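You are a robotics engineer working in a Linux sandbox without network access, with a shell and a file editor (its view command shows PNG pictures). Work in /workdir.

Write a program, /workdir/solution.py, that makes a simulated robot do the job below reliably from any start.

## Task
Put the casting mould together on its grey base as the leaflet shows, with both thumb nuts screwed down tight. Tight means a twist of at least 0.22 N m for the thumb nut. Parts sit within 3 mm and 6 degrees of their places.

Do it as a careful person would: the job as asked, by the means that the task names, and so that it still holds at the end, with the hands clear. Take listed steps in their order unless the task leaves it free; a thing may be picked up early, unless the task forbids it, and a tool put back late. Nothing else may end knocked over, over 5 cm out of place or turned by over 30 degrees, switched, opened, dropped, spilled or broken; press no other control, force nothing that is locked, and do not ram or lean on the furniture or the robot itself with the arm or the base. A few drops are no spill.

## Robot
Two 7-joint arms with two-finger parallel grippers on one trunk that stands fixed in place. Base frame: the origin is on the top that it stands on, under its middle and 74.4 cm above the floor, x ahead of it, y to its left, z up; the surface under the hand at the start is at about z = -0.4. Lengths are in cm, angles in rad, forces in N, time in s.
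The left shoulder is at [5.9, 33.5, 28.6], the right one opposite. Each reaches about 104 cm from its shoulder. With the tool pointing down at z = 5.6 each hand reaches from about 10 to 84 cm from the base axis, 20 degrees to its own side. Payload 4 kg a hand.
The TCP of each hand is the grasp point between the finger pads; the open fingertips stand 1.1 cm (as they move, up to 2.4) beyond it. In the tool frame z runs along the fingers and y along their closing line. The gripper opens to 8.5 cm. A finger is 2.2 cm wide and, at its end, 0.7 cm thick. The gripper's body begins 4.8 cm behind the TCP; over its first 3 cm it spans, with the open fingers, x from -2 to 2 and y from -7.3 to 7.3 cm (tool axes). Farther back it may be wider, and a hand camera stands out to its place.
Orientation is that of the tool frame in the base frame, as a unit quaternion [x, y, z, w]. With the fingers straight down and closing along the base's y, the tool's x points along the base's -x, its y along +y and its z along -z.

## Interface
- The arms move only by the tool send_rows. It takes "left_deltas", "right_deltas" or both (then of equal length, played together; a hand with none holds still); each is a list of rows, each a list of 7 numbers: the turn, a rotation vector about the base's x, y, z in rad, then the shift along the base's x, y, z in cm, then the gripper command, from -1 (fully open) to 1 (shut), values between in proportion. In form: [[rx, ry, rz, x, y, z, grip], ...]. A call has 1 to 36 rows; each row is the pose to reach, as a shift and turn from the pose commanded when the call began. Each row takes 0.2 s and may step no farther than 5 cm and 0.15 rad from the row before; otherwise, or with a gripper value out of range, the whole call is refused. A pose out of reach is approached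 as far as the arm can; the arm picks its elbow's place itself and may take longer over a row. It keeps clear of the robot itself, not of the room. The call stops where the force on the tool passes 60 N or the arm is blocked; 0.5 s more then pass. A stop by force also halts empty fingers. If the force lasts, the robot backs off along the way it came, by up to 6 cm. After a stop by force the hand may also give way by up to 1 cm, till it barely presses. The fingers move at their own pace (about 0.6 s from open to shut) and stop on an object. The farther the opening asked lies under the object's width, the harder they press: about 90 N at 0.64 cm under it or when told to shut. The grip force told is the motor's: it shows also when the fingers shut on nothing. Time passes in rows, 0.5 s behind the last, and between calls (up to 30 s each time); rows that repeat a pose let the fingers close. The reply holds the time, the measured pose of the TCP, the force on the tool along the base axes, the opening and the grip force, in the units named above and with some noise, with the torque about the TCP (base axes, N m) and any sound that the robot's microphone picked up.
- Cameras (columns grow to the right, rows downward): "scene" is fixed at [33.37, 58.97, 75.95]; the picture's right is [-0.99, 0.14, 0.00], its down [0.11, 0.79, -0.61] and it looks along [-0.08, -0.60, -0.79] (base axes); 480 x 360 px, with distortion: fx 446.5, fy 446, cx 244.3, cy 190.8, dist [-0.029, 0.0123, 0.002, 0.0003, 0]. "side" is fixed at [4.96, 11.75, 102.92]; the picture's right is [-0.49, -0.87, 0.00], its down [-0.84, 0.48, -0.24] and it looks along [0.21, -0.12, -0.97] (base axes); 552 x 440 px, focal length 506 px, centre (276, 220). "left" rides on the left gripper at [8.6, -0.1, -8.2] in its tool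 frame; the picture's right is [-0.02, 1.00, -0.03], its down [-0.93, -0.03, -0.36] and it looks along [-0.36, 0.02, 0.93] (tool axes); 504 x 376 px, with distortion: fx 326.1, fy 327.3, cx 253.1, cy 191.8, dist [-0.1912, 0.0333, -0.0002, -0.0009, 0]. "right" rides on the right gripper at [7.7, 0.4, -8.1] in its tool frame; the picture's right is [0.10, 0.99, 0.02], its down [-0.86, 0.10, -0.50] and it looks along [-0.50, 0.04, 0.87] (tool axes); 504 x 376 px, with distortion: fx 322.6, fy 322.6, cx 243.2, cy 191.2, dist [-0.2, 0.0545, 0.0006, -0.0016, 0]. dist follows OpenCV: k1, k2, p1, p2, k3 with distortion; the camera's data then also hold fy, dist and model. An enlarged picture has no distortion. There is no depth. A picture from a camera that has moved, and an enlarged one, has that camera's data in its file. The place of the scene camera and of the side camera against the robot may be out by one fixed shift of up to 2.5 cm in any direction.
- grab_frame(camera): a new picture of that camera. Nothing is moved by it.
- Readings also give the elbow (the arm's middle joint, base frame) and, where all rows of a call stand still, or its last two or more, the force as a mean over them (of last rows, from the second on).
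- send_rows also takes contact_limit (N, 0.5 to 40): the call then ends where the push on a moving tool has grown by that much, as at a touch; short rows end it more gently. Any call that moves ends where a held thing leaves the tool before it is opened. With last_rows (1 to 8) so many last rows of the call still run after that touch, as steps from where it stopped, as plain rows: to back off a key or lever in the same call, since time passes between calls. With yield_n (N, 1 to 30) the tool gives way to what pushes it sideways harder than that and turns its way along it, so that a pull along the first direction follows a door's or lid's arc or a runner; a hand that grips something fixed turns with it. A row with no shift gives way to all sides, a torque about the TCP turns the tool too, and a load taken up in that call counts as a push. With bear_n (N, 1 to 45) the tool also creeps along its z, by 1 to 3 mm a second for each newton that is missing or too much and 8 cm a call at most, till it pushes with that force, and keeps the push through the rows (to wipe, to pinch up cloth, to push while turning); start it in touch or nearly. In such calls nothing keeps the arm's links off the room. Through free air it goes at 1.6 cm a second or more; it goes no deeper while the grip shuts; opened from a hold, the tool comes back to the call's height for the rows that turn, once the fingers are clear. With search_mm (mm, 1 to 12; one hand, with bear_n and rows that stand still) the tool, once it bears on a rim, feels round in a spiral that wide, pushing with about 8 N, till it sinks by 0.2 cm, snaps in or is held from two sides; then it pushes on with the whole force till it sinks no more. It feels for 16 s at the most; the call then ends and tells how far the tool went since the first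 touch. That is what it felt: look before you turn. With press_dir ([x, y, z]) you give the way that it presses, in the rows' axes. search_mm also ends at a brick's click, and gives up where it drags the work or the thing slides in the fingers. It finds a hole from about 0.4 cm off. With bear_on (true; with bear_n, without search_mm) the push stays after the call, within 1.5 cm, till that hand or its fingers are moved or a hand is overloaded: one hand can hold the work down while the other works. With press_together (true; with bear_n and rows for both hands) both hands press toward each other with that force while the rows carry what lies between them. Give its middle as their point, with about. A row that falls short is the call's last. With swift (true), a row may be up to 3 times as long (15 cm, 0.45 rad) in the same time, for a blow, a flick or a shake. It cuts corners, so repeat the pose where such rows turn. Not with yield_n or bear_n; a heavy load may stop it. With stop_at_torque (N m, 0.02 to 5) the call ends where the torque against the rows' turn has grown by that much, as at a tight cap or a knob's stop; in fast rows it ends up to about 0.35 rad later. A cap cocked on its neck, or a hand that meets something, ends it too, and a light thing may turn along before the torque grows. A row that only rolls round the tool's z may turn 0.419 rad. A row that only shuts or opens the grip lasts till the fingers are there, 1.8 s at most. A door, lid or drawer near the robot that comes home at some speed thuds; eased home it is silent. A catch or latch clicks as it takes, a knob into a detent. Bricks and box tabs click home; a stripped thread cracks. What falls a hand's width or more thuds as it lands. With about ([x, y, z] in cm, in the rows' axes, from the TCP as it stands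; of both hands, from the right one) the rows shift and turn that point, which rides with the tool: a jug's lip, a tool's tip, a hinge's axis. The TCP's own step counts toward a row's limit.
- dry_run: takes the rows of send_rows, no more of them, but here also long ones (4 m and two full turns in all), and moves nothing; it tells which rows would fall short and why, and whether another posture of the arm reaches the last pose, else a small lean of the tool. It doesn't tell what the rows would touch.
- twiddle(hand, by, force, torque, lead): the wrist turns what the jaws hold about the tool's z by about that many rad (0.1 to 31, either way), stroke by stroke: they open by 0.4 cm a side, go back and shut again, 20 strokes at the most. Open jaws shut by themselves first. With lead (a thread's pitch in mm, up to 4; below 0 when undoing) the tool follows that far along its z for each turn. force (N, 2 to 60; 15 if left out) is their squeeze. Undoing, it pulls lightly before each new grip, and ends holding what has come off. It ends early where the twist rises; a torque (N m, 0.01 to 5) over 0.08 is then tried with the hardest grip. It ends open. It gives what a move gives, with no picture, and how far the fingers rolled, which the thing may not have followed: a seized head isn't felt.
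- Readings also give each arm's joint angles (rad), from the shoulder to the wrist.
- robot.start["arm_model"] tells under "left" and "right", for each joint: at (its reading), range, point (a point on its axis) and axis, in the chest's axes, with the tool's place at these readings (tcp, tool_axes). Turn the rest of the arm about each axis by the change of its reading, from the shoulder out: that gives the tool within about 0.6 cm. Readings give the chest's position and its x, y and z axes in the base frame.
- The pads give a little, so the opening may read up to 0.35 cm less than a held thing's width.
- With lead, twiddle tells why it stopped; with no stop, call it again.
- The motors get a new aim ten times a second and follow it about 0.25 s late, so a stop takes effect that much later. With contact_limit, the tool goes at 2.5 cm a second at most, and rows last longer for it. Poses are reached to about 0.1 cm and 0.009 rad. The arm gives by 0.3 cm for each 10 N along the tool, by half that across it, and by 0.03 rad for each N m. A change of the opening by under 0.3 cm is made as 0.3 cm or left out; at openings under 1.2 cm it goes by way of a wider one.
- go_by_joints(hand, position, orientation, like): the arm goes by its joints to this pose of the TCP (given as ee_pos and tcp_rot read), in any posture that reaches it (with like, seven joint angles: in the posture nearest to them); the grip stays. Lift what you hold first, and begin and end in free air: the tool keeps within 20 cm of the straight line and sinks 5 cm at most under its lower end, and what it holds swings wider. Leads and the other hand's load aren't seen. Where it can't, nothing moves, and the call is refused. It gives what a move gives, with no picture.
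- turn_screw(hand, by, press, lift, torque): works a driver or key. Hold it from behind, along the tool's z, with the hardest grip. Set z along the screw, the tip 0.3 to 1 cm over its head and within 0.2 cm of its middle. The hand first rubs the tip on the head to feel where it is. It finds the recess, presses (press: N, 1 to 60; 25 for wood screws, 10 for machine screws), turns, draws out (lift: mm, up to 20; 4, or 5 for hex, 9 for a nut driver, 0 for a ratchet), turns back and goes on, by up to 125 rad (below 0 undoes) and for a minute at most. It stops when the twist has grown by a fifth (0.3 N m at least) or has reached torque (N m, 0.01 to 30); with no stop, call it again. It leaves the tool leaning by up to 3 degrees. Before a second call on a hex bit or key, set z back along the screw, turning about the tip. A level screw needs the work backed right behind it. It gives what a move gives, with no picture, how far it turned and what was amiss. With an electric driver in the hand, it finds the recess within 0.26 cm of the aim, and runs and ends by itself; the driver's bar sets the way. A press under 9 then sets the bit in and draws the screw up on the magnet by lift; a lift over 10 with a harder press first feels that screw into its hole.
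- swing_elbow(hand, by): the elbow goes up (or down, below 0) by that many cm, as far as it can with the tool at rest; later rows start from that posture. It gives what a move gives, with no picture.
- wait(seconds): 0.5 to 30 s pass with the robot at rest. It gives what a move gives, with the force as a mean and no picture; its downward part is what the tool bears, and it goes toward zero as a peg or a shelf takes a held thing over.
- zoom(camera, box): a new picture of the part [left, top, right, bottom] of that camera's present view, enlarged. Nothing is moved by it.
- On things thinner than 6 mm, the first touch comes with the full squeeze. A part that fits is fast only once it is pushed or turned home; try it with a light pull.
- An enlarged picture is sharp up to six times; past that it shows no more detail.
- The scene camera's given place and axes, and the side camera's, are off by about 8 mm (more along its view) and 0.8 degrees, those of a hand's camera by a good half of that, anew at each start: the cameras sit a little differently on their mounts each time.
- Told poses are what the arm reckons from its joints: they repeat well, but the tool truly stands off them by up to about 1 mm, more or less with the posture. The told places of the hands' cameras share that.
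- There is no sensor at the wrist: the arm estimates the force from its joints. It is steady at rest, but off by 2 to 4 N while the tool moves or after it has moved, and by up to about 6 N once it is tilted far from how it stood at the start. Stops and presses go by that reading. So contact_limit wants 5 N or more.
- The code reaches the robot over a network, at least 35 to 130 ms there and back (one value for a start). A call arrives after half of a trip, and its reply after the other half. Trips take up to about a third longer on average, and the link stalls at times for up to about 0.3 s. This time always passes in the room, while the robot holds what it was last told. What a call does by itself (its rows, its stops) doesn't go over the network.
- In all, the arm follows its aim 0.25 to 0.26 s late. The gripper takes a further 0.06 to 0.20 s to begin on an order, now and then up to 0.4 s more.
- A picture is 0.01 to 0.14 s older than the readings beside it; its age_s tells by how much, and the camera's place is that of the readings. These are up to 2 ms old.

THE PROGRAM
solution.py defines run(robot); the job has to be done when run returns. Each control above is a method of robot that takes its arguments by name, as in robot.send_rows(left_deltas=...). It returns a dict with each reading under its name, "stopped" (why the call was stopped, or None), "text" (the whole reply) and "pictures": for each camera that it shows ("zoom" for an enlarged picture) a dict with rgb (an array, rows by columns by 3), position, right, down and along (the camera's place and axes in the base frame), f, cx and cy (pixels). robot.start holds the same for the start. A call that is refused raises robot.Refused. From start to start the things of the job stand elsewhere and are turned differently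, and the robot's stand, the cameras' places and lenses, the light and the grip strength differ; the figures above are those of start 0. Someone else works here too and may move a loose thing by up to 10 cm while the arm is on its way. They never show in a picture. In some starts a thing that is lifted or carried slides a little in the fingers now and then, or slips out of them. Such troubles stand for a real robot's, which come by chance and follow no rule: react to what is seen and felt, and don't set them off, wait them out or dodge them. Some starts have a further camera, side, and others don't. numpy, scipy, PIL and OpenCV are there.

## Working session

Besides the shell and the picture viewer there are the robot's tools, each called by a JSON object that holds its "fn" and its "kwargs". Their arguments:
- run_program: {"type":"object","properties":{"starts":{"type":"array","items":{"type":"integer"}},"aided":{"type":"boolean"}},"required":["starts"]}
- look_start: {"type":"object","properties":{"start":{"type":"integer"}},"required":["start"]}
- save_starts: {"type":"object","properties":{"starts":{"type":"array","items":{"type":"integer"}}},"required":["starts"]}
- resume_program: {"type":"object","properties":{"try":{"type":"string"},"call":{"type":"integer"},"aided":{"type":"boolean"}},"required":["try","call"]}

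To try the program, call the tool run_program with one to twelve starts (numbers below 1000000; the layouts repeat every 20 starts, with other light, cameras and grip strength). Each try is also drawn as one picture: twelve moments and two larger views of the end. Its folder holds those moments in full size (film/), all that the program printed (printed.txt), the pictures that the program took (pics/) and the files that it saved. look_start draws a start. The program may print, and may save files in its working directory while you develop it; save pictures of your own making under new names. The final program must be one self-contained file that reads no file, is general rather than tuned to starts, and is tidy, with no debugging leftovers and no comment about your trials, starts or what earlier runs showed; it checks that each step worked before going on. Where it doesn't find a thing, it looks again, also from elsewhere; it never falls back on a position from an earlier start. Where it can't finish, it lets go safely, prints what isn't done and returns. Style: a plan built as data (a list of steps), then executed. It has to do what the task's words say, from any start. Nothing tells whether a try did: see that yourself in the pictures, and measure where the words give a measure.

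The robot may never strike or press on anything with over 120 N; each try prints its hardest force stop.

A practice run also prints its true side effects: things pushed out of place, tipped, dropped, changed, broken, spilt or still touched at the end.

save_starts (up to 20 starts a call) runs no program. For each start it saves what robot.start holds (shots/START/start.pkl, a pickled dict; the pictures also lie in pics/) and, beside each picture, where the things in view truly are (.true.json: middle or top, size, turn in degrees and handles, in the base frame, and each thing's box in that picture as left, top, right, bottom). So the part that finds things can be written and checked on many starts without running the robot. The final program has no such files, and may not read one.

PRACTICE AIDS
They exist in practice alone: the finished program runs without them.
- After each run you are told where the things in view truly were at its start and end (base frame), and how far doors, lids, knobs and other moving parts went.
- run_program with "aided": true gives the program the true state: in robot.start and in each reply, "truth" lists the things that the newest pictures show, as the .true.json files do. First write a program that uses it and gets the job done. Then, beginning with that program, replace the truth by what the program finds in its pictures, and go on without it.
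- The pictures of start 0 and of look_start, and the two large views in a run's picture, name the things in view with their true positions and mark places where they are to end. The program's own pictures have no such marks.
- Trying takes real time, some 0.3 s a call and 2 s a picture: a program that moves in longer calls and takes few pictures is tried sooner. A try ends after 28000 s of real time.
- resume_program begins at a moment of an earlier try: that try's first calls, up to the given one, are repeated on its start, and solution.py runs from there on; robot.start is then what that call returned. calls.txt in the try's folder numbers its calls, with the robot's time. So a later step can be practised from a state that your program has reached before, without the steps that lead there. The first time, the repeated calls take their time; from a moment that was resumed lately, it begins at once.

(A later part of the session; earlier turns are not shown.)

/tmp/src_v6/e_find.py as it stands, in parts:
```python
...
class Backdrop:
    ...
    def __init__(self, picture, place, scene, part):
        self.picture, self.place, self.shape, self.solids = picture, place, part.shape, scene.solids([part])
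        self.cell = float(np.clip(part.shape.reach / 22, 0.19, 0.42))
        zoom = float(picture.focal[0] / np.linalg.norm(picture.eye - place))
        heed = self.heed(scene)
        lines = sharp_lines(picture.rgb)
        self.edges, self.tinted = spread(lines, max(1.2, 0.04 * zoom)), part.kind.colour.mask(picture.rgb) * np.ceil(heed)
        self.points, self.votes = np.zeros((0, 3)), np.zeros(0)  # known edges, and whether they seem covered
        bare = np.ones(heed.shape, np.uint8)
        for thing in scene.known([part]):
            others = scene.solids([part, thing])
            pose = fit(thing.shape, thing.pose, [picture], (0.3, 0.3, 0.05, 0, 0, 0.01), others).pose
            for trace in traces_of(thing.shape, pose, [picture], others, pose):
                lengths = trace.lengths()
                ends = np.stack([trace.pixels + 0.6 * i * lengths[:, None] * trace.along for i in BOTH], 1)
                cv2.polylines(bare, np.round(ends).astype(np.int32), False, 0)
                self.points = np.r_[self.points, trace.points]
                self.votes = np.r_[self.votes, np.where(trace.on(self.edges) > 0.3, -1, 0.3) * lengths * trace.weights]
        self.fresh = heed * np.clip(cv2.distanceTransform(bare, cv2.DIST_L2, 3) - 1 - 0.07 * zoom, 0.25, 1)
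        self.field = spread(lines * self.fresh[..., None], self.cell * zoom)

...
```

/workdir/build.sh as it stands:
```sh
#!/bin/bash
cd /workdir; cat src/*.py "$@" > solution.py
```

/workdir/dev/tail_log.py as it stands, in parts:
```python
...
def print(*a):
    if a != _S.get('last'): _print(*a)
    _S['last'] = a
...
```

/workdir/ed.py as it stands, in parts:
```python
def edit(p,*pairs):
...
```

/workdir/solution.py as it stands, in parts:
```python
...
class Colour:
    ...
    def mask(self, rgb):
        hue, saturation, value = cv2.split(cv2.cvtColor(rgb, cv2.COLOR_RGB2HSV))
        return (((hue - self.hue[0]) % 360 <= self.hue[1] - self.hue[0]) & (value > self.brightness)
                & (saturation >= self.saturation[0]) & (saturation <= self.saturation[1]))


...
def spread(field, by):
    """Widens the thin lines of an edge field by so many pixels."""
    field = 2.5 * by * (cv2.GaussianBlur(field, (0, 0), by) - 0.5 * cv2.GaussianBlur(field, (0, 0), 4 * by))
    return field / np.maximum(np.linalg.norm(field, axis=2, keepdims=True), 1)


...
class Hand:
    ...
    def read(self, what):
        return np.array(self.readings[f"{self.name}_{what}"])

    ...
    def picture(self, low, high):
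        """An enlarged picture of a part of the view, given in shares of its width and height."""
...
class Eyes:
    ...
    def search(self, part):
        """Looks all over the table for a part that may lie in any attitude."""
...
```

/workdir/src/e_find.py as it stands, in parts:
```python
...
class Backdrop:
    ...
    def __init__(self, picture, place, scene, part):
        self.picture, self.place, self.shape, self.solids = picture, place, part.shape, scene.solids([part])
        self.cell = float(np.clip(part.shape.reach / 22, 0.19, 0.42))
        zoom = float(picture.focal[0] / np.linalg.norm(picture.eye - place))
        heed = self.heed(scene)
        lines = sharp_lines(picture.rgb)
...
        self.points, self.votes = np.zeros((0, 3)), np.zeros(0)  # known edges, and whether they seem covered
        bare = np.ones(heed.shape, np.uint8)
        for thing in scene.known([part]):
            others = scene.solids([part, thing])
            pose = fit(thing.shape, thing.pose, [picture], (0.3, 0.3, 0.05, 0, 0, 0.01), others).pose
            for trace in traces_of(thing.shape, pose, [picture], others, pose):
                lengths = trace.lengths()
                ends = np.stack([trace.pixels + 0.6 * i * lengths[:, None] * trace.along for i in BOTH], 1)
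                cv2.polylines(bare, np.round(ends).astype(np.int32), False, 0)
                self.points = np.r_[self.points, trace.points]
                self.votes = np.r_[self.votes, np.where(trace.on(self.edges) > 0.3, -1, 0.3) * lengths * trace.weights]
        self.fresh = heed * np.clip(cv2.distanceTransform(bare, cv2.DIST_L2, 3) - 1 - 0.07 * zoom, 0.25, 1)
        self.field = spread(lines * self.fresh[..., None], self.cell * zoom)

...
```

```bash
cd /workdir && cat src/f_scene.py | head -330
```

```text
# ---------------------------------------------------------------- the scene

@dataclass(eq=False)
class Part:
    """A thing on the table. Once it is fitted, `seat` is its pose in the base's frame."""
    kind: Kind
    shape: Shape
    pose: np.ndarray
    seat: np.ndarray = None
    astray: bool = False  # it has to be looked for, beginning at its pose
    missed: int = 0       # how many searches for it were in vain

    def solids(self):
        return self.shape.solids(self.pose)

    def points(self):
        return apply(self.pose, self.shape.points)


def joined(parts):
    """Several parts as one shape, in the frame of the first."""
    placed = [(part.shape, inverse(parts[0].pose) @ part.pose) for part in parts]
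    return Shape(np.vstack([shape.edges(pose) for shape, pose in placed]),
                 [solid for shape, pose in placed for solid in shape.solids(pose)])


def move_together(parts, pose):
    """Gives the first of the parts a new pose, and takes the others along."""
    motion = pose @ inverse(parts[0].pose)
    for part in parts:
        part.pose = motion @ part.pose


class Scene:
    """What is known of the robot's surroundings."""

    def __init__(self, hands):
        self.stand = [column(0, 0, 5.5, (-2, 5.5)), column(0, 0, 4.3, (5, 10)),
                      box((-10, 6.5), (-3.3, 3.3), (8.5, 12.5)),
                      column(0, 0, 2.3, (0, 100)).at(shift(-1, 0, 11) @ turn(-0.3 * Y))]
        for x, y, _ in (hand.chain.points[0] for hand in hands):
            self.stand += [column(x, y, 4.8, (-2, 20)), column(x, y, 6.3, (20, 33.5)),
                           box((x - 5.4, x + 5.4), (y - 5.4, y + 5.4), (-2, 0.5)),
                           box((x - 7, x), (y - 2.8, y + 2.8), (-2, 11))]
        self.table, self.scale, self.base, self.rack = -0.4, 1.25, None, None
        self.shapes, self.parts = {}, []
        self.squeeze = 0.0  # how much of the margin round the room's things is given up
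        # Till the room has been seen, it is taken to be narrow.
        self.furnish(turn(0.2 * Z) @ shift(46, 0, 0), (-39, 45), (shift(0, 10, 0) @ turn(-0.1 * Z), 80))
        self.walls.append(box((-120, 6), (-90, -42), (-80, 150)))

    def furnish(self, mat, edges, leaflet, neighbour=NEIGHBOUR):
        """Places the walls, the leaflet and the neighbour's things, which all go by the mat."""
        (right, left), (foot, width), (far, near) = edges, leaflet, neighbour
        self.mat, self.edges, self.leaflet = mat, edges, leaflet
        sheet = box((-0.3, 14), (-width / 2 - 1, width / 2 + 1), (0, 0.76 * min(width, 45)))
        walls = [box((-120, 60), (right - 40, right - 3.2), (-80, 150)), box((23, 60), (-90, 120), (-80, 150))]
        things = [box(xs, (left + y, left + 60), (0, height)) for xs, y, height in (
            ((-16, far), near + 1, 11.5), ((-16, far), near, 2.5), ((-22, -15), NEIGHBOUR[1], 2.5),
            ((-42, -22), NEIGHBOUR[1], 6), ((0, 23), 13, 31))]
        self.walls = [b.at(mat) for b in walls]
        self.room = [b.at(mat) for b in (*things, sheet.at(foot @ turn(0.44 * Y)))]

    def fixtures(self):
        return self.stand + self.walls + [b._replace(half=b.half - self.squeeze) for b in self.room]

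    def floor(self, height=0.0):
        return box((-60, 120), (-120, 120), (self.table - 30, self.table + height))

    def known(self, without=()):
        return [part for part in (self.base, self.rack, *self.parts)
                if part and part not in without and (part is self.base or not part.astray)]

    def things(self, without=()):
        return [solid for part in self.known(without) for solid in part.solids()]

    def solids(self, without=()):
        return self.fixtures() + self.things(without)

    def all_of(self, kind):
        return [part for part in self.parts if part.kind is kind]

    def loose(self, kind):
        return [part for part in self.all_of(kind) if part.seat is None and not part.astray]

    def strays(self, kind):
        return [part for part in self.all_of(kind) if part.astray]

    def open_seats(self, kind):
        seats = [shift(np.multiply(seat[:3], self.scale)) @ turn(seat[3] * Z) for seat in seats_of(kind)]
        taken = [part.seat for part in self.all_of(kind) if part.seat is not None]
        return [seat for seat in seats if all(distance(seat, other) > 1 for other in taken)]

    def note(self, part, pose):
        """Notes where a part was seen, and whether that is in one of its seats."""
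        part.pose, part.astray = pose, False
        for seat, twin in itertools.product(self.open_seats(part.kind), twins(part.kind)):
            place = self.base.pose @ seat @ twin
            play = difference(place, pose)
            screwed = min(play[2], 0) * (part.kind is NUT)
            if abs(play[5]) < 0.2 and alike(part.kind, raised(place, screwed), pose, 0.25, 0.09):
                part.pose, part.seat = moved(raised(place, screwed), play * (1, 1, 0, 0, 0, 1)), seat
                return

    def built(self):
        return [self.base] + [part for part in self.parts if part.seat is not None]

    def slots(self):
        """The poses of the middles of the rack's slots, on their floors."""
        return [self.rack.pose @ shift(0, y, RACK_FLOOR * self.scale) for y in RACK_SLOTS * self.scale]

    def in_slot(self, shape, pose):
        """Whether a plate at that pose has its foot in a slot of the rack."""
        foot = apply(pose, -shape.half[2] * np.sign(pose[2, 2]) * Z)
        return any((np.abs(apply(inverse(slot), foot)) < (1.2, 0.5, 0.6)).all() for slot in self.slots())

    def racked(self):
        return [self.rack] + [part for part in self.parts
                              if part.kind.plate and not part.astray and self.in_slot(part.shape, part.pose)]

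    def spots(self, part, attitude=np.eye(4)):
        """Free places where a part can be put down in that attitude, the handiest first."""
        half = np.abs(attitude[:3, :3]) @ part.shape.half
        if part.kind.plate and half[1] < 1:
            slots = [raised(slot, half[2]) @ attitude for slot in self.slots()]
            free = [slot for slot in slots if clearance(np.array([[*slot[:3, 3], 1]]), self.things()) > 0]
            return sorted(free, key=lambda slot: -slot[0, 3])[:3]
        solids, radius = self.solids(), np.linalg.norm(half[:2])
        places = [np.array([x, y, self.table + half[2]]) for x in range(12, 42, 3) for y in range(-30, 30, 3)]
        room = [(clearance(np.array([[*place, radius]]), solids, 6.0), place) for place in places]
        room.sort(key=lambda pair: 0.15 * np.linalg.norm(pair[1][:2] - (30, -4)) - pair[0])
        return [shift(place) @ turn(yaw * Z) @ attitude
                for gap, place in room[:3] if gap > 0.5 for yaw in (0, 3 * PI / 4)]

    def gap_under(self, nut):
        return (inverse(self.base.pose) @ nut.pose)[2, 3] - (COLLAR_TOP + NUT_HALF) * self.scale

    def guides(self, shape, seat):
        """The fitted parts whose grooves or notches a plate runs in."""
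        balls = skin(shape.solids(seat), 0.5)
        return [part for part in self.built()[1:] if clearance(balls, part.shape.solids(part.seat)) < 0.15]


# ---------------------------------------------------------------- planning moves

CARRY_HEIGHT = 11.5
WRIST = 30.0  # how far the wrist is behind the TCP
LEVERS = np.array([3, 3, 3, 3, 2, 2, 1])  # how much each joint moves the tool
TILTS = np.radians([0, 15, -15, 30, -30, 45, -45, 58, -58])
Stance = namedtuple("Stance", "cost pose joints")
# The hand gets at a part's place from a hover, by way of a gate, and from there against `way`.
Access = namedtuple("Access", "cost hover gate way place")
Grasp = namedtuple("Grasp", "cost hand part grip width access")
Meeting = namedtuple("Meeting", "cost give take")
Shove = namedtuple("Shove", "cost hand way access")
Team = namedtuple("Team", "cost grasp brace")
SHOVE_LENGTH = 5.2
STROKE = 0.8  # how far a hand rolls with one grip on a nut that it tightens
NO_STANCE = Stance(np.inf, None, None)


def cheapest(options, default=None):
    return min((option for option in options if option and option.cost < np.inf),
               key=lambda option: option.cost, default=default)


def nearest(accesses, joints):
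    """The best of the accesses for an arm that comes from these joint angles."""
    return cheapest(a._replace(cost=a.cost + 0.2 * np.abs(a.hover.joints - joints).max()) for a in accesses)


def crowding(gap, least, ample):
    """The cost of passing things at this gap."""
    return np.inf if gap < least else 2 * max(ample - gap, 0) / (ample - least)


def at_ease(tool):
    """Whether the tool points no higher than level, with the wrist away from the trunk."""
    x, y, _ = apply(tool, -WRIST * Z)
    return tool[2, 2] < 0.05 and (x > 10 or x > -5 and abs(y) > 25)


def along_pads(tool, direction):
    return unit(direction - (direction @ tool[:3, 1]) * tool[:3, 1])


def grip_for(pinch, tilt, shape, scale, ups):
    """The tool's pose in the part's frame for a pinch, leant about the closing line; None if it can't hold.

    The fingertips keep off the surface on which the part rests with one of `ups` pointing up.
    """
    width = pinch.width * scale
    tip = scaled(pinch.pose, scale) @ turn(tilt * Y) @ shift((0.85 - 0.6 * abs(np.sin(tilt))) * Z)
    for up in ups:
        heights, way = shape.points @ up, along_pads(tip, up)
        corners = apply(tip, np.c_[rectangle(1.1, width / 2 + 0.7), np.zeros(4)])
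        lack = heights.min() + min(0.2, np.ptp(heights) / 4) - (corners @ up).min()
        tip = shift(max(lack, 0) * way / max(way @ up, 0.3)) @ tip
    pad = [(x, width / 2 - 0.02, -z) for x in np.linspace(-0.8, 0.8, 5) for z in np.linspace(0.2, 1.8, 5)]
    if min(b.gap(apply(tip, np.array(pad))).min() for b in shape.boxes) > 0:
        return None
    return tip @ shift(-fingertip(width) * Z)


class Pilot:
    """Finds ways for the arms that keep clear of things, and moves them there."""

    def __init__(self, hands, scene):
        self.hands, self.scene = hands, scene
        self.random = np.random.default_rng(0)
        self.tried = []    # gates that were used; a further attempt prefers others
        self.refused = []  # postures that the robot would not go to

    def other(self, hand):
        return self.hands[hand is self.hands[0]]

    def rest(self, hand):
        """The joint angles in which an arm is out of the other one's way."""
        heading = 1.0 if hand.name == "left" else yaw_of(self.scene.mat) + 0.2
        return np.array([hand.chain.axes[0, 2] * heading, -0.1, 0, 1.6, 0, 1.55, np.clip(hand.joints[6], -2.8, 2.8)])

    def arm(self, hand, joints):
        """Solids round an arm, with a margin."""
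        joints = np.atleast_2d(joints)
        tool = np.array([(0, 0, -1, 4), (0, 4, -6, 3.5), (0, -4, -6, 3.5), (*hand.mount[:3, 3], 3.5)])
        balls = np.vstack([hand.chain.balls(joints), carried(hand.chain.tools(joints), tool)])
        return [column(x, y, r + 1.5, (z - r - 1, z + r + 1)) for x, y, z, r in balls]

    def obstacles(self, hand, without=()):
        """What a hand has to keep clear of while the other arm is at rest."""
        return self.scene.solids(without) + self.arm(self.other(hand), self.rest(self.other(hand)))

    def stance(self, hand, start, end, solids):
        """The best posture at `start` from which the tool can go straight to `end`."""
        (first, cost), (last, more) = hand.chain.postures(start), hand.chain.postures(end)
        costs = np.maximum(cost, more) + np.where(np.abs(first - last).max(1) < 1.0, 0, np.inf)
        best = NO_STANCE
        for i in np.argsort(costs):
            if costs[i] < best.cost and all(np.abs(first[i] - joints).max() > 0.25 for joints in self.refused):
                gap = clearance(hand.chain.balls(np.array([first[i], last[i]])), solids)
                best = cheapest([best, Stance(costs[i] + crowding(gap, 0.5, 3), start, first[i])], NO_STANCE)
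        return best

    def viewpoint(self, hand, poses, solids=None):
        """The stance, among tool poses, that is safe and soonest reached."""
        solids = (solids or self.obstacles(hand)) + [self.scene.floor(8)]
        balls = hand.balls(WIDEST, 2.0)
        stances = [self.stance(hand, pose, pose, solids) for pose in poses
                   if clearance(carried([pose], balls), solids) > 2]
        return cheapest(s._replace(cost=s.cost + 0.5 * np.abs(s.joints - hand.joints).max())
                        for s in stances if s.cost < np.inf)

    def vantage(self, hand, target, flaw, arm):
        """The best stance from which a camera sees the target past the other arm.

        flaw() gives the cost of the direction from the target to the camera.
        """
        def cost_of(eye):
            ray = unit(eye - target)
            line = np.c_[np.linspace(target + 4 * ray, eye, 14), np.zeros(14)]
            gap = min(clearance(line[4:], arm), clearance(line, self.scene.fixtures()) + 1)
            return 2 * crowding(gap, -1, 3) + flaw(ray)

        camera = hand.pose @ hand.mount
        if unit(apply(inverse(camera), target))[2] > 0.95 and cost_of(camera[:3, 3]) < 1:
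            if 26 < np.linalg.norm(camera[:3, 3] - target) < 50:
                return Stance(0, hand.pose, hand.joints)
        eyes = [target + reach * apply(turn(heading * Z) @ turn(-slope * Y), X)
                for reach, slope, count in ((34, 0.6, 16), (42, 0.8, 16), (36, 1.1, 10), (36, 1.4, 4))
                for heading in np.arange(count) * 2 * PI / count]
        best = NO_STANCE
        for cost, eye in sorted(((cost_of(eye), eye) for eye in eyes), key=lambda pair: pair[0]):
            if cost + 0.6 < best.cost:
                stance = self.viewpoint(hand, hand.facing(eye, target), self.scene.solids() + arm)
                if stance and clearance(self.sweep(hand, stance.joints, stance.joints), arm) > 2:
                    blocked = clearance(self.sweep(hand, hand.joints, stance.joints), arm) < 1
                    cost += stance.cost + 0.5 * abs(stance.joints[0] - self.rest(hand)[0]) + 3 * blocked
                    best = cheapest([best, stance._replace(cost=cost)])
        return best

    def look(self, target, flaw):
        """Points the camera of an empty hand at a target; gives that hand, or None."""
        stances = {hand: self.vantage(hand, target, flaw, self.arm(self.other(hand), self.rest(self.other(hand))))
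                   for hand in self.hands if not hand.load}
        hand = min(stances, key=lambda hand: stances[hand].cost)
        if stances[hand].cost == np.inf:
            return None
        hand.grip(WIDEST)
        self.go(hand, stances[hand])
        return hand

    def watch(self, hand, part, grip):
        """Brings the other hand's camera to where it sees, from the side, the place that this hand visits."""
        watcher, place = self.other(hand), hand.visit.place
        target = place[:3, 3] + 2 * Z
        down = self.stance(hand, place @ grip, hand.pose, [])
        arm = self.arm(hand, [hand.joints] + [down.joints] * (down.joints is not None))
        own = unit((place @ grip @ hand.mount)[:3, 3] - target)

        def flaw(ray):
            edge_on = part.kind.plate * max(0.5 - abs(ray @ place[:3, 1]), 0)
            return 12 * (max(ray @ own - 0.6, 0) + edge_on) + 3 * max(ray[2] - 0.65, 0)

        stance = self.vantage(watcher, target, flaw, arm)
        if stance.cost < np.inf:
            watcher.grip(WIDEST)
            self.travel(watcher, stance)

    def access(self, hand, shape, place, grip, fingers, rise, solids):
        """How the hand gets at a part in a place, with the gate so far (a vector) from it; or None."""
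        tool = place @ grip
        if tool[2, 2] > -0.45 or clearance(carried([tool], fingers), [self.scene.floor()]) < 0.1:
            return None
        hover = self.stance(hand, self.hover_over(shape, place, tool, rise), tool, solids)
        if hover.cost == np.inf:
            return None
        path = [shift(rise * t) @ tool for t in (0, 0.5, 1)]
        path += [moved(path[2], difference(path[2], hover.pose) * t) for t in (0.3, 0.65, 1)]
        cost = (hover.cost + 1.5 * np.arccos(min(-tool[2, 2], 1))
                + 2 * sum(distance(gate, path[2]) < 1.5 and angle(gate, path[2]) < 0.3 for gate in self.tried)
                + crowding(clearance(carried(path, fingers), solids, 1.0), 0.15, 1.0)
                + crowding(clearance(carried(path[3:], skin(shape.solids(inverse(grip)), 1.0)), solids, 0.6), 0, 0.6))
        return Access(cost, hover, path[2], unit(rise), place) if cost < np.inf else None

    def hover_over(self, shape, place, tool, rise):
        out = Z - tool[:3, 2]
        climb = self.scene.table + CARRY_HEIGHT - apply(place, shape.points)[:, 2].min() - rise[2]
        return shift(rise + out / out[2] * max(climb, 1)) @ tool
```

```bash
cd /workdir && sed -n 331,600p src/f_scene.py; cat src/c_vision.py
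```

```text
    def picks(self, hand, part, pinch, tilt, ups=()):
        """The grasps by which a hand can take a part where it lies."""
        width = pinch.width * self.scene.scale
        solids, fingers = self.obstacles(hand, [part]), hand.balls(width + GAPE, 0.7)
        for place in (part.pose @ twin for twin in twins(part.kind)):
            grip = grip_for(pinch, tilt, part.shape, self.scene.scale, [place[2, :3], *ups])
            if grip is not None:
                access = self.access(hand, part.shape, place, grip, fingers, 3 * along_pads(place @ grip, Z), solids)
                if access:
                    cost = access.cost + 0.1 * np.abs(access.hover.joints - hand.joints).max()
                    yield Grasp(cost, hand, part, grip, width, access)

    def puts(self, hand, part, grip, width, places, rise):
        """The accesses by which a hand can bring a part, so gripped, to one of the places."""
        solids, fingers = self.obstacles(hand, [part]), hand.balls(width + GAPE, 0.7)
        return [access for place, twin in itertools.product(places, twins(part.kind))
                if (access := self.access(hand, part.shape, place @ twin, grip, fingers, rise * Z, solids))]

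    def put(self, hand, places, rise):
        """The best access for the part in a hand, or None."""
        return nearest(self.puts(hand, hand.load, hand.hold, hand.width, places, rise), hand.joints)

    def grasp(self, parts, places, rise, tilts=TILTS):
        """The best grasp that takes one of the parts to one of the places, or None."""
        best = None
        for tilt, hand, pinch, part in itertools.product(tilts, self.hands, parts[0].kind.pinches, parts):
            if best and best.cost < 3 * abs(tilt) + 0.6:
                continue
            puts = {}
            for grasp in self.picks(hand, part, pinch, tilt, [Z]):
                if not best or grasp.cost < best.cost:
                    key = tuple(grasp.grip[:3, 3].round(1))
                    if key not in puts:
                        puts[key] = self.puts(hand, part, grasp.grip, grasp.width, places, rise)
                    if put := nearest(puts[key], grasp.access.hover.joints):
                        best = cheapest([best, grasp._replace(cost=grasp.cost + put.cost)])
        return best

    def salvage(self, parts):
        """The best grasp on fallen parts, if possible one from which the other hand can take over; or None."""
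        kind = parts[0].kind
        choices = itertools.product(self.hands, parts, kind.pinches + kind.spares,
                                    np.radians(np.arange(-60, 61, 15) if kind.plate else np.arange(-180, 180, 15)))
        grasps = sorted((grasp for choice in choices for grasp in self.picks(*choice)), key=lambda g: g.cost)
        return next((g for g in grasps if any(self.takeovers(g.hand, g.part, g.grip, g.width))), cheapest(grasps))

    def poke(self, hand, tip, rise, solids):
        """How a hand gets the tip of its shut fingers to a pose, or just over it; or None."""
        tip = raised(tip, np.abs(tip[2, :2]) @ SHUT_TIPS.half[:2])
        return self.access(hand, SHUT_TIPS, tip, shift(-fingertip(0) * Z), hand.balls(0, 0.7), rise, solids)

    def braces(self, hand, nut):
        """The accesses by which a hand can press on the base's rim, each with balls that cover the arm."""
        scene, solids = self.scene, self.scene.solids()
        for x, y, heading, tilt, roll in itertools.product((-8.3, 0, 8.3), (-6.1, 6.1), (-0.8, 0, 0.8),
                                                           (0.6, 0.9), np.arange(4) * PI / 2):
            outward = turn((np.arctan2(np.sign(y), np.sign(x)) + heading) * Z) @ turn(tilt * Y)
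            tip = scene.base.pose @ shift(x * scene.scale, y * scene.scale, 0.4) @ outward @ turn(roll * Z) @ DOWN
            if (access := self.poke(hand, tip, -5 * tip[:3, 2], solids)) and at_ease(access.hover.pose):
                joints = access.hover.joints
                gripper = carried([access.hover.pose, access.gate, tip @ shift(-fingertip(0) * Z)], hand.balls(0, 2))
                cost = access.cost + 30 / distance(tip, nut.pose) + abs(joints[0] - self.rest(hand)[0])
                yield access._replace(cost=cost), np.vstack([hand.chain.balls(joints), gripper])

    def strokes(self, hand, nut):
        """The grasps from which a hand can give a nut a stroke, each with solids round the arm."""
        solids = self.obstacles(hand, [nut])
        for tilt in TILTS[:3]:
            for grasp in self.picks(hand, nut, NUT.pinches[0], tilt):
                hover = grasp.access.hover
                ends = [grasp.access.place @ turn(-roll * Z) @ grasp.grip for roll in (0, STROKE)]
                stances = [hover] + [self.stance(hand, end, hover.pose, solids) for end in ends]
                cost = (grasp.cost + 4 * abs(tilt) + max(stance.cost for stance in stances)
                        + crowding(clearance(carried(ends, hand.body()), solids), 0.5, 3))
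                if cost < np.inf and all(np.abs(stance.joints - hover.joints).max() < 1 for stance in stances):
                    yield grasp._replace(cost=cost), self.arm(hand, [stance.joints for stance in stances])

    def team(self, nut):
        """The best grasp for strokes at a nut, if possible with the other hand steadying the base; or None."""
        best = None
        for hand in self.hands:
            braces = sorted(self.braces(self.other(hand), nut), key=lambda pair: pair[0].cost)
            for grasp, arm in self.strokes(hand, nut):
                best = cheapest([best, Team(grasp.cost + 50, grasp, None)])
                for brace, balls in braces:
                    if grasp.cost + brace.cost < best.cost:
                        cost = grasp.cost + brace.cost + 2 * crowding(clearance(balls, arm, 8), 1, 8)
                        best = cheapest([best, Team(cost, grasp, brace)])
        return best

    def shove(self, part):
        """The best push with shut fingers that takes a part to where it has more room; or None."""
        balls, floor, options = skin(part.solids(), 0.6), self.scene.table + 0.15, []
        solids = [solid for solid in self.scene.solids([part]) if clearance(balls, [solid], 9) < 9]
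        points, tips = balls[:, :3], skin([b.at(shift(-fingertip(0) * Z)) for b in finger_boxes(0)[:4]], 0.8)
        axis = part.pose[:3, np.argmax(part.shape.half - 20 * np.abs(part.pose[2, :3]))]

        def gaps(offset):
            return np.min([np.full(len(points), 3)] + [solid.gap(points + offset) for solid in solids], 0)

        for heading in spun(turn(np.arctan2(axis[1], axis[0]) * Z), 1, PI / 8):
            way = heading[:3, 0]
            steps = np.outer(np.linspace(0, SHOVE_LENGTH, 13), way)
            before, *passing, after = map(gaps, steps)
            if np.mean((before > 0.4) & (np.min(passing, 0) < 0)) > 0.03:
                continue
            for point, spin in itertools.product(self.random.permutation(points)[:150], spun(heading, 2, PI / 2)):
                tip = shift(*(point - 1.8 * way)[:2], max(point[2] - 0.6, floor)) @ spin @ DOWN
                if tip[2, 3] < point[2] - 0.25 and clearance(carried([tip], tips), part.solids()) > 0.3:
                    gap = clearance(carried([shift(step) @ tip for step in steps], tips), solids)
                    lever = abs(np.cross(way, point - part.pose[:3, 3])[2])
                    options.append((crowding(gap, 0.1, 0.6) + 0.5 * lever - 5 * np.mean(after - before), tip, way))
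        shoves = []
        for cost, tip, way in sorted(options, key=lambda option: option[0])[:60]:
            for hand, spin, tilt in itertools.product(self.hands, (0, PI), (0, 0.5, -0.5)):
                start, obstacles = tip @ turn(spin * Z) @ turn(tilt * Y), self.obstacles(hand, [part])
                access = cost < np.inf and self.poke(hand, start, 3 * Z, obstacles + part.solids())
                if access and self.poke(hand, shift(SHOVE_LENGTH * way) @ start, 3 * Z, obstacles):
                    shoves.append(Shove(cost + access.cost, hand, way, access))
        return cheapest(shoves)

    def takeovers(self, giver, part, hold, held_width):
        """The grasps by which the other hand can take, upright, a part that is held so."""
        taker = self.other(giver)
        gripper = finger_boxes(held_width) + finger_boxes(held_width + GAPE)
        gripper += [column(x, y, r, (z - r, z + r)) for x, y, z, r in giver.body()]
        solids = [solid.at(hold @ shift(-back * Z)) for solid in gripper for back in (0, 3, 7)]
        for pinch, tilt in itertools.product(part.kind.pinches, TILTS):
            upright, width = grip_for(pinch, tilt, part.shape, self.scene.scale, [Z]), pinch.width * self.scene.scale
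            if upright is not None:
                balls = carried([upright @ shift(-back * Z) for back in (0, 3, 7)], taker.balls(width + GAPE, 0.9))
                grasp = cheapest(Grasp(crowding(clearance(carried([twin], balls), solids, 1.5), 0.25, 1.5),
                                       taker, part, twin @ upright, width, None) for twin in twins(part.kind))
                if grasp:
                    yield grasp

    def meeting(self, giver, places, rise):
        """The giver's access and the taker's grasp for passing a part from hand to hand; or None."""
        taker, part, solids = self.other(giver), giver.load, self.scene.solids([giver.load])
        solids.append(self.scene.floor(8))

        def worth(grasp):
            puts = self.puts(taker, part, grasp.grip, grasp.width, places, rise)
            return grasp.cost + min([put.cost for put in puts] + [10 + grasp.grip[2, 2]])

        def straight(hand, place, grip):
            tool = place @ grip
            back, outward = tool @ shift(-11 * Z), tool[1, 2] * BOTH[HANDS.index(hand.name)]
            if not at_ease(back) or outward > 0.3 or clearance(carried([tool], hand.balls(WIDEST, 2.0)), solids) < 2:
                return None
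            hover = self.stance(hand, back, tool, solids)
            return cheapest([Access(hover.cost, hover, tool @ shift(-4 * Z), -tool[:3, 2], place)])

        for grasp in sorted(self.takeovers(giver, part, giver.hold, giver.width), key=worth)[:4]:
            meetings = []
            attitudes = Rotation.random(8000, self.random)
            lowered = np.maximum(*(attitudes.apply(grip[:3, 2])[:, 2] for grip in (giver.hold, grasp.grip))) < 0.05
            for attitude in attitudes[lowered].as_rotvec()[:700]:
                place = shift(self.random.uniform((22, -15, 14), (42, 20, 42))) @ turn(attitude)
                if (give := straight(giver, place, giver.hold)) and (take := straight(taker, place, grasp.grip)):
                    gap = clearance(taker.chain.balls(take.hover.joints), self.arm(giver, give.hover.joints), 8)
                    cost = give.cost + take.cost + crowding(gap, 2, 8) + 0.08 * place[2, 3]
                    meetings.append(Meeting(cost, give, grasp._replace(access=take)))
            if meeting := cheapest(meetings):
                return meeting
        return None

    def enter(self, hand, access):
        """Takes a hand to the hover of an access."""
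        self.tried.append(access.gate)
        self.go(hand, access.hover)
        hand.visit = access

    def join(self, hand, access):
        """Takes a hand to the hover of an access beside the other hand, which stays."""
        self.tried.append(access.gate)
        self.travel(hand, access.hover)
        hand.visit = access

    def go(self, hand, stance):
        """Takes an arm to a stance; the other one first makes room, if it has to."""
        other = self.other(hand)
        lower = [shift(0, 0, -6), shift(0, 0, -12)]
        balls = np.vstack([self.sweep(hand, hand.joints, stance.joints),
                           carried(lower, self.sweep(hand, stance.joints, stance.joints))])
        if clearance(balls, self.arm(other, other.joints)) < 2.5:
            self.park(other)
        self.travel(hand, stance)

    def park(self, hand):
        """Takes an arm to its rest; the other one goes first if it bars the way."""
        try:
            self.retire(hand)
        except Refusal:
            self.retire(self.other(hand))
            self.retire(hand)

    def retire(self, hand):
        joints = self.rest(hand)
        pose = hand.chain.tools(joints[None])[0]
        if distance(pose, hand.pose) > 3:
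            self.travel(hand, Stance(0, pose, joints))

    def sweep(self, hand, start, end):
        """Balls that cover an arm and its load on the way from one posture to another."""
        joints = np.linspace(start, end, int(np.ceil(np.abs((end - start) * LEVERS).max() / 0.2)) + 1)
        balls = hand.balls(hand.opening, 2.0)
        if hand.load:
            balls = np.vstack([balls, skin(hand.load.shape.solids(inverse(hand.hold)), 1.5)])
        return np.vstack([hand.chain.balls(joints), carried(hand.chain.tools(joints), balls)])

    def route(self, hand, end, direct):
        """The postures by way of which an arm gets to another, or None; free ways are grown from both ends."""
        other, start = self.other(hand), hand.joints
        solids = self.scene.solids([hand.load]) + self.arm(other, other.joints) + [self.scene.floor(7)]
        margin = min(clearance(self.sweep(hand, joints, joints), solids, 2.4) for joints in (start, end)) - 0.4

        def free(one, two):
            return clearance(self.sweep(hand, one, two), solids, margin) >= margin

        if direct and free(start, end):
            return []
        sides = [[start]], [[end]]
        for attempt in range(1200):
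            margin = min(margin, 2.4 - attempt / 600)
            one, two = (side[self.random.integers(len(side))][-1] for side in sides)
            swerve = self.random.normal(0, 1, 7) * self.random.uniform(0.05, 0.3 + attempt / 2000)
            via = np.clip(one + self.random.uniform() * (two - one) + swerve, *(hand.chain.limits * 0.95).T)
            if via[3] < 0.4 or not at_ease(hand.chain.tools(via[None])[0]) or not free(via, via):
                continue
            links = []
            for side in sides:
                others = sorted(side[1:], key=lambda way: np.linalg.norm((way[-1] - via) * LEVERS))
                way = next((way for way in side[:1] + others[:2] if free(way[-1], via)), None)
                if way:
                    side.append(way + [via])
                    links.append(way[1:])
            if len(links) == 2:
                return links[0] + [via] + links[1][::-1]
        return None

    def travel(self, hand, stance):
        """Takes an arm to a stance, by another way where the robot refuses one."""
        if np.abs(stance.joints - hand.joints).max() < 0.002:
            return
        for direct in (True, False, False, False):
            if (vias := self.route(hand, stance.joints, direct)) is None:
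                break
            with suppress(Refusal):
                for joints in vias:
                    hand.swing(hand.chain.tools(joints[None])[0], joints)
                hand.swing(stance.pose, stance.joints)
                return
        self.refused.append(stance.joints)
        raise Refusal(f"no way was found for the {hand.name} arm")

# ---------------------------------------------------------------- pictures

def lookup(image, pixels):
    pixels = pixels.astype(np.float32)
    return cv2.remap(image, pixels[..., 0], pixels[..., 1], cv2.INTER_LINEAR,
                     borderMode=cv2.BORDER_REPLICATE)


def edge_field(image, faint=3.0):
    """For each pixel, the doubled direction of its gradient; about 1 long on a clear edge."""
    gx = cv2.Sobel(image, cv2.CV_32F, 1, 0, scale=1 / 8)
    gy = cv2.Sobel(image, cv2.CV_32F, 0, 1, scale=1 / 8)
    xx, yy, xy = (gx * gx).sum(2), (gy * gy).sum(2), (gx * gy).sum(2)
    level = cv2.dilate(xx + yy, np.ones((3, 3))) + faint ** 2
    return np.dstack([xx - yy, 2 * xy]) / level[..., None]


def sharp_lines(image):
    """The edge field thinned to lines, without soft shadows and faint grain."""
    fine, coarse = (cv2.GaussianBlur(image, (0, 0), softness) for softness in (0.8, 2.5))
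    slopes = [np.sqrt(sum(cv2.Sobel(blurred, cv2.CV_32F, i, 1 - i, scale=1 / 8) ** 2 for i in (0, 1)).sum(2))
              for blurred in (fine, coarse)]
    crests = cv2.Canny(cv2.convertScaleAbs(fine, alpha=0.8), 12, 24, L2gradient=True) > 0
    crests[:3] = crests[-3:] = crests[:, :3] = crests[:, -3:] = False
    return unit(edge_field(fine)) * (crests * np.clip((slopes[0] - 1.2 * slopes[1] - 2) / 3, 0, 1))[..., None]


def spread(field, by):
    """Widens the thin lines of an edge field by so many pixels."""
    field = 2.5 * by * (cv2.GaussianBlur(field, (0, 0), by) - 0.5 * cv2.GaussianBlur(field, (0, 0), 4 * by))
    return field / np.maximum(np.linalg.norm(field, axis=2, keepdims=True), 1)


def doubled(normals):
    x, y = normals[..., 0], normals[..., 1]
    return np.stack([x * x - y * y, 2 * x * y], -1)


class Picture:
    """A picture with its camera: `told` is the camera's given pose, `pose` the corrected one."""

    def __init__(self, data, hand=None):
        self.hand, self.fingers = hand, []
        self.raw = np.asarray(data["rgb"])
        self.rgb = self.raw.astype(np.float32)
        self.pose = self.told = make_pose(data["position"], [data["right"], data["down"], data["along"]])
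        self.focal = np.array([data["f"], data.get("fy", data["f"])])
        self.centre = np.array([data["cx"], data["cy"]]) - 0.5
        self.lens = np.array(data.get("dist", np.zeros(5)), float)
        self.size = np.array(self.raw.shape[1::-1])

    @property
    def eye(self):
        return self.pose[:3, 3]

    def reseat(self, motion):
        """Moves the camera to where the picture shows it to be."""
        self.pose = motion @ self.pose

    def project(self, points, pose=None):
        pose = self.pose if pose is None else pose
        local = (points - pose[:3, 3]) @ pose[:3, :3]
        depth = np.maximum(local[..., 2], 1e-3)
        x, y = local[..., 0] / depth, local[..., 1] / depth
        k1, k2, p1, p2, k3 = self.lens
        r2 = np.minimum(x * x + y * y, 1.6)
        gain = 1 + r2 * (k1 + r2 * (k2 + r2 * k3)) + 2 * np.clip(p1 * y + p2 * x, -0.01, 0.01)
        return np.stack([x * gain + p2 * r2, y * gain + p1 * r2], -1) * self.focal + self.centre

    def ground(self, pixels, height):
        """The points at that height which pixels of a picture without distortion show."""
        rays = np.c_[(pixels - self.centre) / self.focal, np.ones(len(pixels))] @ self.pose[:3, :3].T
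        return self.eye + rays * (height - self.eye[2]) / np.minimum(rays[:, 2:], -0.05)

    def contains(self, pixels, border=3):
        return ((pixels > border) & (pixels < self.size - 1 - border)).all(-1)

    def shows(self, points, others=()):
        shown = self.contains(self.project(points))
        for solid in [*self.fingers, *others]:
            shown &= ~solid.hides(points, self.eye, 0.04)
        return shown


class Trace:
    """The edges of a shape at a pose, as one picture should show them."""

    def __init__(self, shape, pose, picture, others, pivot):
        points, tangents, weights = shape.contour(pose, picture.eye)
        shown = picture.shows(points, others)
        points, tangents = points[shown], tangents[shown]
        self.picture, self.points, self.weights = picture, points, weights[shown]
        self.share = self.weights.sum() / max(weights.sum(), 1)
        self.pixels = picture.project(points)
        along = unit(picture.project(points + 0.01 * tangents) - self.pixels)
        self.along, self.normals = along, along[:, ::-1] * (1, -1)
        self.zoom = picture.focal[0] / np.linalg.norm(pose[:3, 3] - picture.eye)
        axes = pivot[:3, :3].T
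        motions = [*axes, *(np.cross(axis, points - pivot[:3, 3]) for axis in axes)]
        self.flow = np.stack([picture.project(points + 1e-3 * m) - self.pixels
                              for m in motions], -1) * 1e3

    def offsets(self, window):
        """How far off, in pixels, the picture has an edge by each sample (nan for none)."""
        steps = np.arange(-np.ceil(window) - 1.5, np.ceil(window) + 1.6, 0.5)
        line = self.pixels[:, None] + steps[:, None] * self.normals[:, None]
        colours = sum(lookup(self.picture.rgb, line + t * self.along[:, None])
                      for t in (-1.5, 0, 1.5)) / 6
        rise = colours[:, 4:] + colours[:, 3:-1] - colours[:, 1:-3] - colours[:, :-4]
        slope = np.linalg.norm(rise, axis=2)
        before, here, after, steps = slope[:, :-2], slope[:, 1:-1], slope[:, 2:], steps[3:-3]
        peaks = (here >= before) & (here >= after) & (here > 5)
        merit = peaks * np.sqrt(here) * np.exp(-(steps / window) ** 2)
        best = np.arange(len(merit)), merit.argmax(1)
        bend = np.minimum(before[best] - 2 * here[best] + after[best], -1e-6)
        found = steps[best[1]] + 0.25 * (before[best] - after[best]) / bend
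        return np.where(merit[best] > 0, found, np.nan)

    def on(self, field):
        """How well each sample lies on an edge of an edge field."""
        return (lookup(field, self.pixels[None])[0] * doubled(self.normals)).sum(1)

    def lengths(self):
        """How many pixels of edge each sample stands for."""
        gaps = np.linalg.norm(np.diff(self.pixels, axis=0), axis=1)
        return np.minimum(np.r_[np.inf, gaps], np.r_[gaps, np.inf]).clip(0, 0.9 * self.zoom)


def glance(shape, pose, shifts, picture, field):
    """A quick score for a shape at a pose that is shifted by each of the shifts."""
    points, tangents, weights = shape.contour(pose, picture.eye)
    some = slice(None, None, len(points) // 400 + 1)
    along = unit(picture.project(points + 0.01 * tangents) - picture.project(points))
    edges = lookup(field, picture.project(points[some] + shifts[:, None]))
    return -(edges * doubled(along[some])).sum(2) @ weights[some] / weights[some].sum()


# support: the share of the edges in view that are found; share: how much of the shape is in view
Fit = namedtuple("Fit", "pose support share evidence", defaults=(0.0, 0.0, 0.0))


def traces_of(shape, pose, pictures, others, pivot):
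    traces = [Trace(shape, pose, picture, others, pivot) for picture in pictures]
    return [trace for trace in traces if len(trace.weights) >= 6]


def nudged(pose, pivot, change):
    return pivot @ shift(change[:3]) @ turn(change[3:]) @ inverse(pivot) @ pose


def roughly(shape, pose, pictures, slack, others=(), pivot=None):
    """Searches within the slack (shifts and turns in the pivot's axes) for the best pose."""
    pivot = pose if pivot is None else pivot
    traces = traces_of(shape, pose, pictures, others, pivot)
    if not traces:
        return pose
    random, slack = np.random.default_rng(0), np.array(slack, float)
    fields = [edge_field(cv2.GaussianBlur(t.picture.rgb, (0, 0), 0.7)) for t in traces]
    changes = np.r_[np.zeros((1, 6)), random.uniform(-1, 1, (3000, 6)) * slack]
    for spread in (0.12, 0.06, 0.03):
        scores = 0
        for trace, field in zip(traces, fields):
            some = slice(None, None, len(trace.weights) // 200 + 1)
            flow = trace.flow[some]
            sweep = np.median(np.linalg.norm(flow * slack, axis=(1, 2)))
            field = cv2.GaussianBlur(field, (0, 0), np.clip(0.5 * spread * sweep, 1, 12))
            pixels = trace.pixels[some] + np.tensordot(changes, flow, (1, 2))
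            wanted = doubled(trace.normals[some]) * trace.weights[some, None]
            scores = scores + np.tensordot(lookup(field, pixels), wanted)
        scores *= 1 - 0.02 * ((changes / np.maximum(slack, 1e-6)) ** 2).sum(1)
        best = changes[np.argsort(-scores)[:20]]
        changes = np.r_[best, np.repeat(best, 50, 0) + random.normal(0, 0.6, (1000, 6)) * spread * slack]
    return nudged(pose, pivot, best[0])


def closely(shape, pose, pictures, slack, others=(), pivot=None):
    """Draws a pose that is about right onto the edges in the pictures."""
    pivot = pose if pivot is None else pivot
    stiffness = np.diag(1 / np.maximum(slack, 1e-6) ** 2)
    change = np.zeros(6)
    for reach in (0.15, 0.08, 0.05, 0.04):
        traces = traces_of(shape, nudged(pose, pivot, change), pictures, others, pivot)
        if not traces:
            return Fit(pose)
        windows = [max(1.5, reach * trace.zoom) for trace in traces]
        misses = np.concatenate([t.offsets(w) / w for t, w in zip(traces, windows)])
        rates = np.concatenate([np.einsum("ni,nij->nj", t.normals, t.flow) / w
                                for t, w in zip(traces, windows)])
        weights = np.concatenate([trace.weights for trace in traces])
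        misses, step = np.nan_to_num(misses, nan=1e3), np.zeros(6)
        for width in (1.0, 0.7, 0.5, 0.4, 0.4):
            trust = weights / (1 + ((misses - rates @ step) / width) ** 2) ** 2
            step = np.linalg.solve(rates.T * trust @ rates + stiffness,
                                   rates.T @ (trust * misses) - stiffness @ change)
        change += step
    support = np.average(np.abs(misses - rates @ step) < 0.6, weights=weights)
    return Fit(nudged(pose, pivot, change), support, max(trace.share for trace in traces),
               weights.sum() * (support - 0.5))


def fit(shape, pose, pictures, slack, others=(), pivot=None):
    pivot = pose if pivot is None else pivot
    pose = roughly(shape, pose, pictures, slack, others, pivot)
    return closely(shape, pose, pictures, slack, others, pivot)
```

```bash
cd /workdir && PYTHONPATH=. python3 - <<'E'
from ed import edit
s=open('src/e_find.py').read()
old="""        self.edges, self.tinted = spread(lines, max(1.2, 0.04 * zoom)), part.kind.colour.mask(picture.rgb) * np.ceil(heed)
"""
new="""        self.edges = spread(lines, max(1.2, 0.04 * zoom))
        self.tinted = part.kind.colour.mask(picture.rgb) * np.ceil(heed)
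"""
if old in s: edit('e',(old,new))
E
./build.sh; awk 'length>120 {print FILENAME": "FNR": "length}' solution.py
python3 - <<'E'
import ast,re,collections
src=open('/workdir/solution.py').read()
t=ast.parse(src)
names=set()
for n in ast.walk(t):
    if isinstance(n,(ast.FunctionDef,ast.ClassDef)): names.add(n.name)
for n in t.body:
    if isinstance(n,ast.Assign):
        for x in ast.walk(n.targets[0]):
            if isinstance(x,ast.Name): names.add(x.id)
    if isinstance(n,(ast.Import,ast.ImportFrom)):
        for a in n.names: names.add(a.asname or a.name)
for nm in sorted(names):
    if len(re.findall(r'\b'+nm+r'\b',src))<2: print('unused',nm)
# unused locals / args
for f in ast.walk(t):
    if isinstance(f,ast.FunctionDef):
        st=collections.Counter(); ld=set()
        for x in ast.walk(f):
            if isinstance(x,ast.Name):
                (ld.add(x.id) if isinstance(x.ctx,ast.Load) else st.update([x.id]))
            if isinstance(x,ast.arg): st.update([x.arg])
        for k in st:
            if k not in ld and k not in('_','self'): print('local',f.name,k)
# attributes stored but never loaded
sa={x.attr for x in ast.walk(t) if isinstance(x,ast.Attribute) and isinstance(x.ctx,ast.Store)}
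la={x.attr for x in ast.walk(t) if isinstance(x,ast.Attribute) and isinstance(x.ctx,ast.Load)}
print('attrs',sa-la)
print([l for l in src.splitlines() if re.search(r'open\(|truth|pickle|imwrite|print\(',l)])
E
./build.sh dev/tail_log.py; NUTS=1 timeout 500 python3 dev/mock.py 0 2>&1 | tail -15; ./build.sh
```

```text
attrs set()
['                print(f"{step.what}: {setback}")', '            print("Not done: " + "; ".join(rest.what for rest in PLAN[index:]))', '    print("The mould is put together, with both thumb nuts tight.")']
The mould is put together, with both thumb nuts tight.
0 robot 364s cpu 17s seated 17 
```

```bash
cd /workdir && ./build.sh && rm -rf /tmp/src_v7 && cp -r src /tmp/src_v7 && tail -5 solution.py && md5sum solution.py
```

```text
        if not worker.carry_out(step):
            worker.carry_out(STAND_BACK)
            print("Not done: " + "; ".join(rest.what for rest in PLAN[index:]))
            return
    print("The mould is put together, with both thumb nuts tight.")
b527ff7a9686ed9798fa5a35a714d60c  solution.py
```

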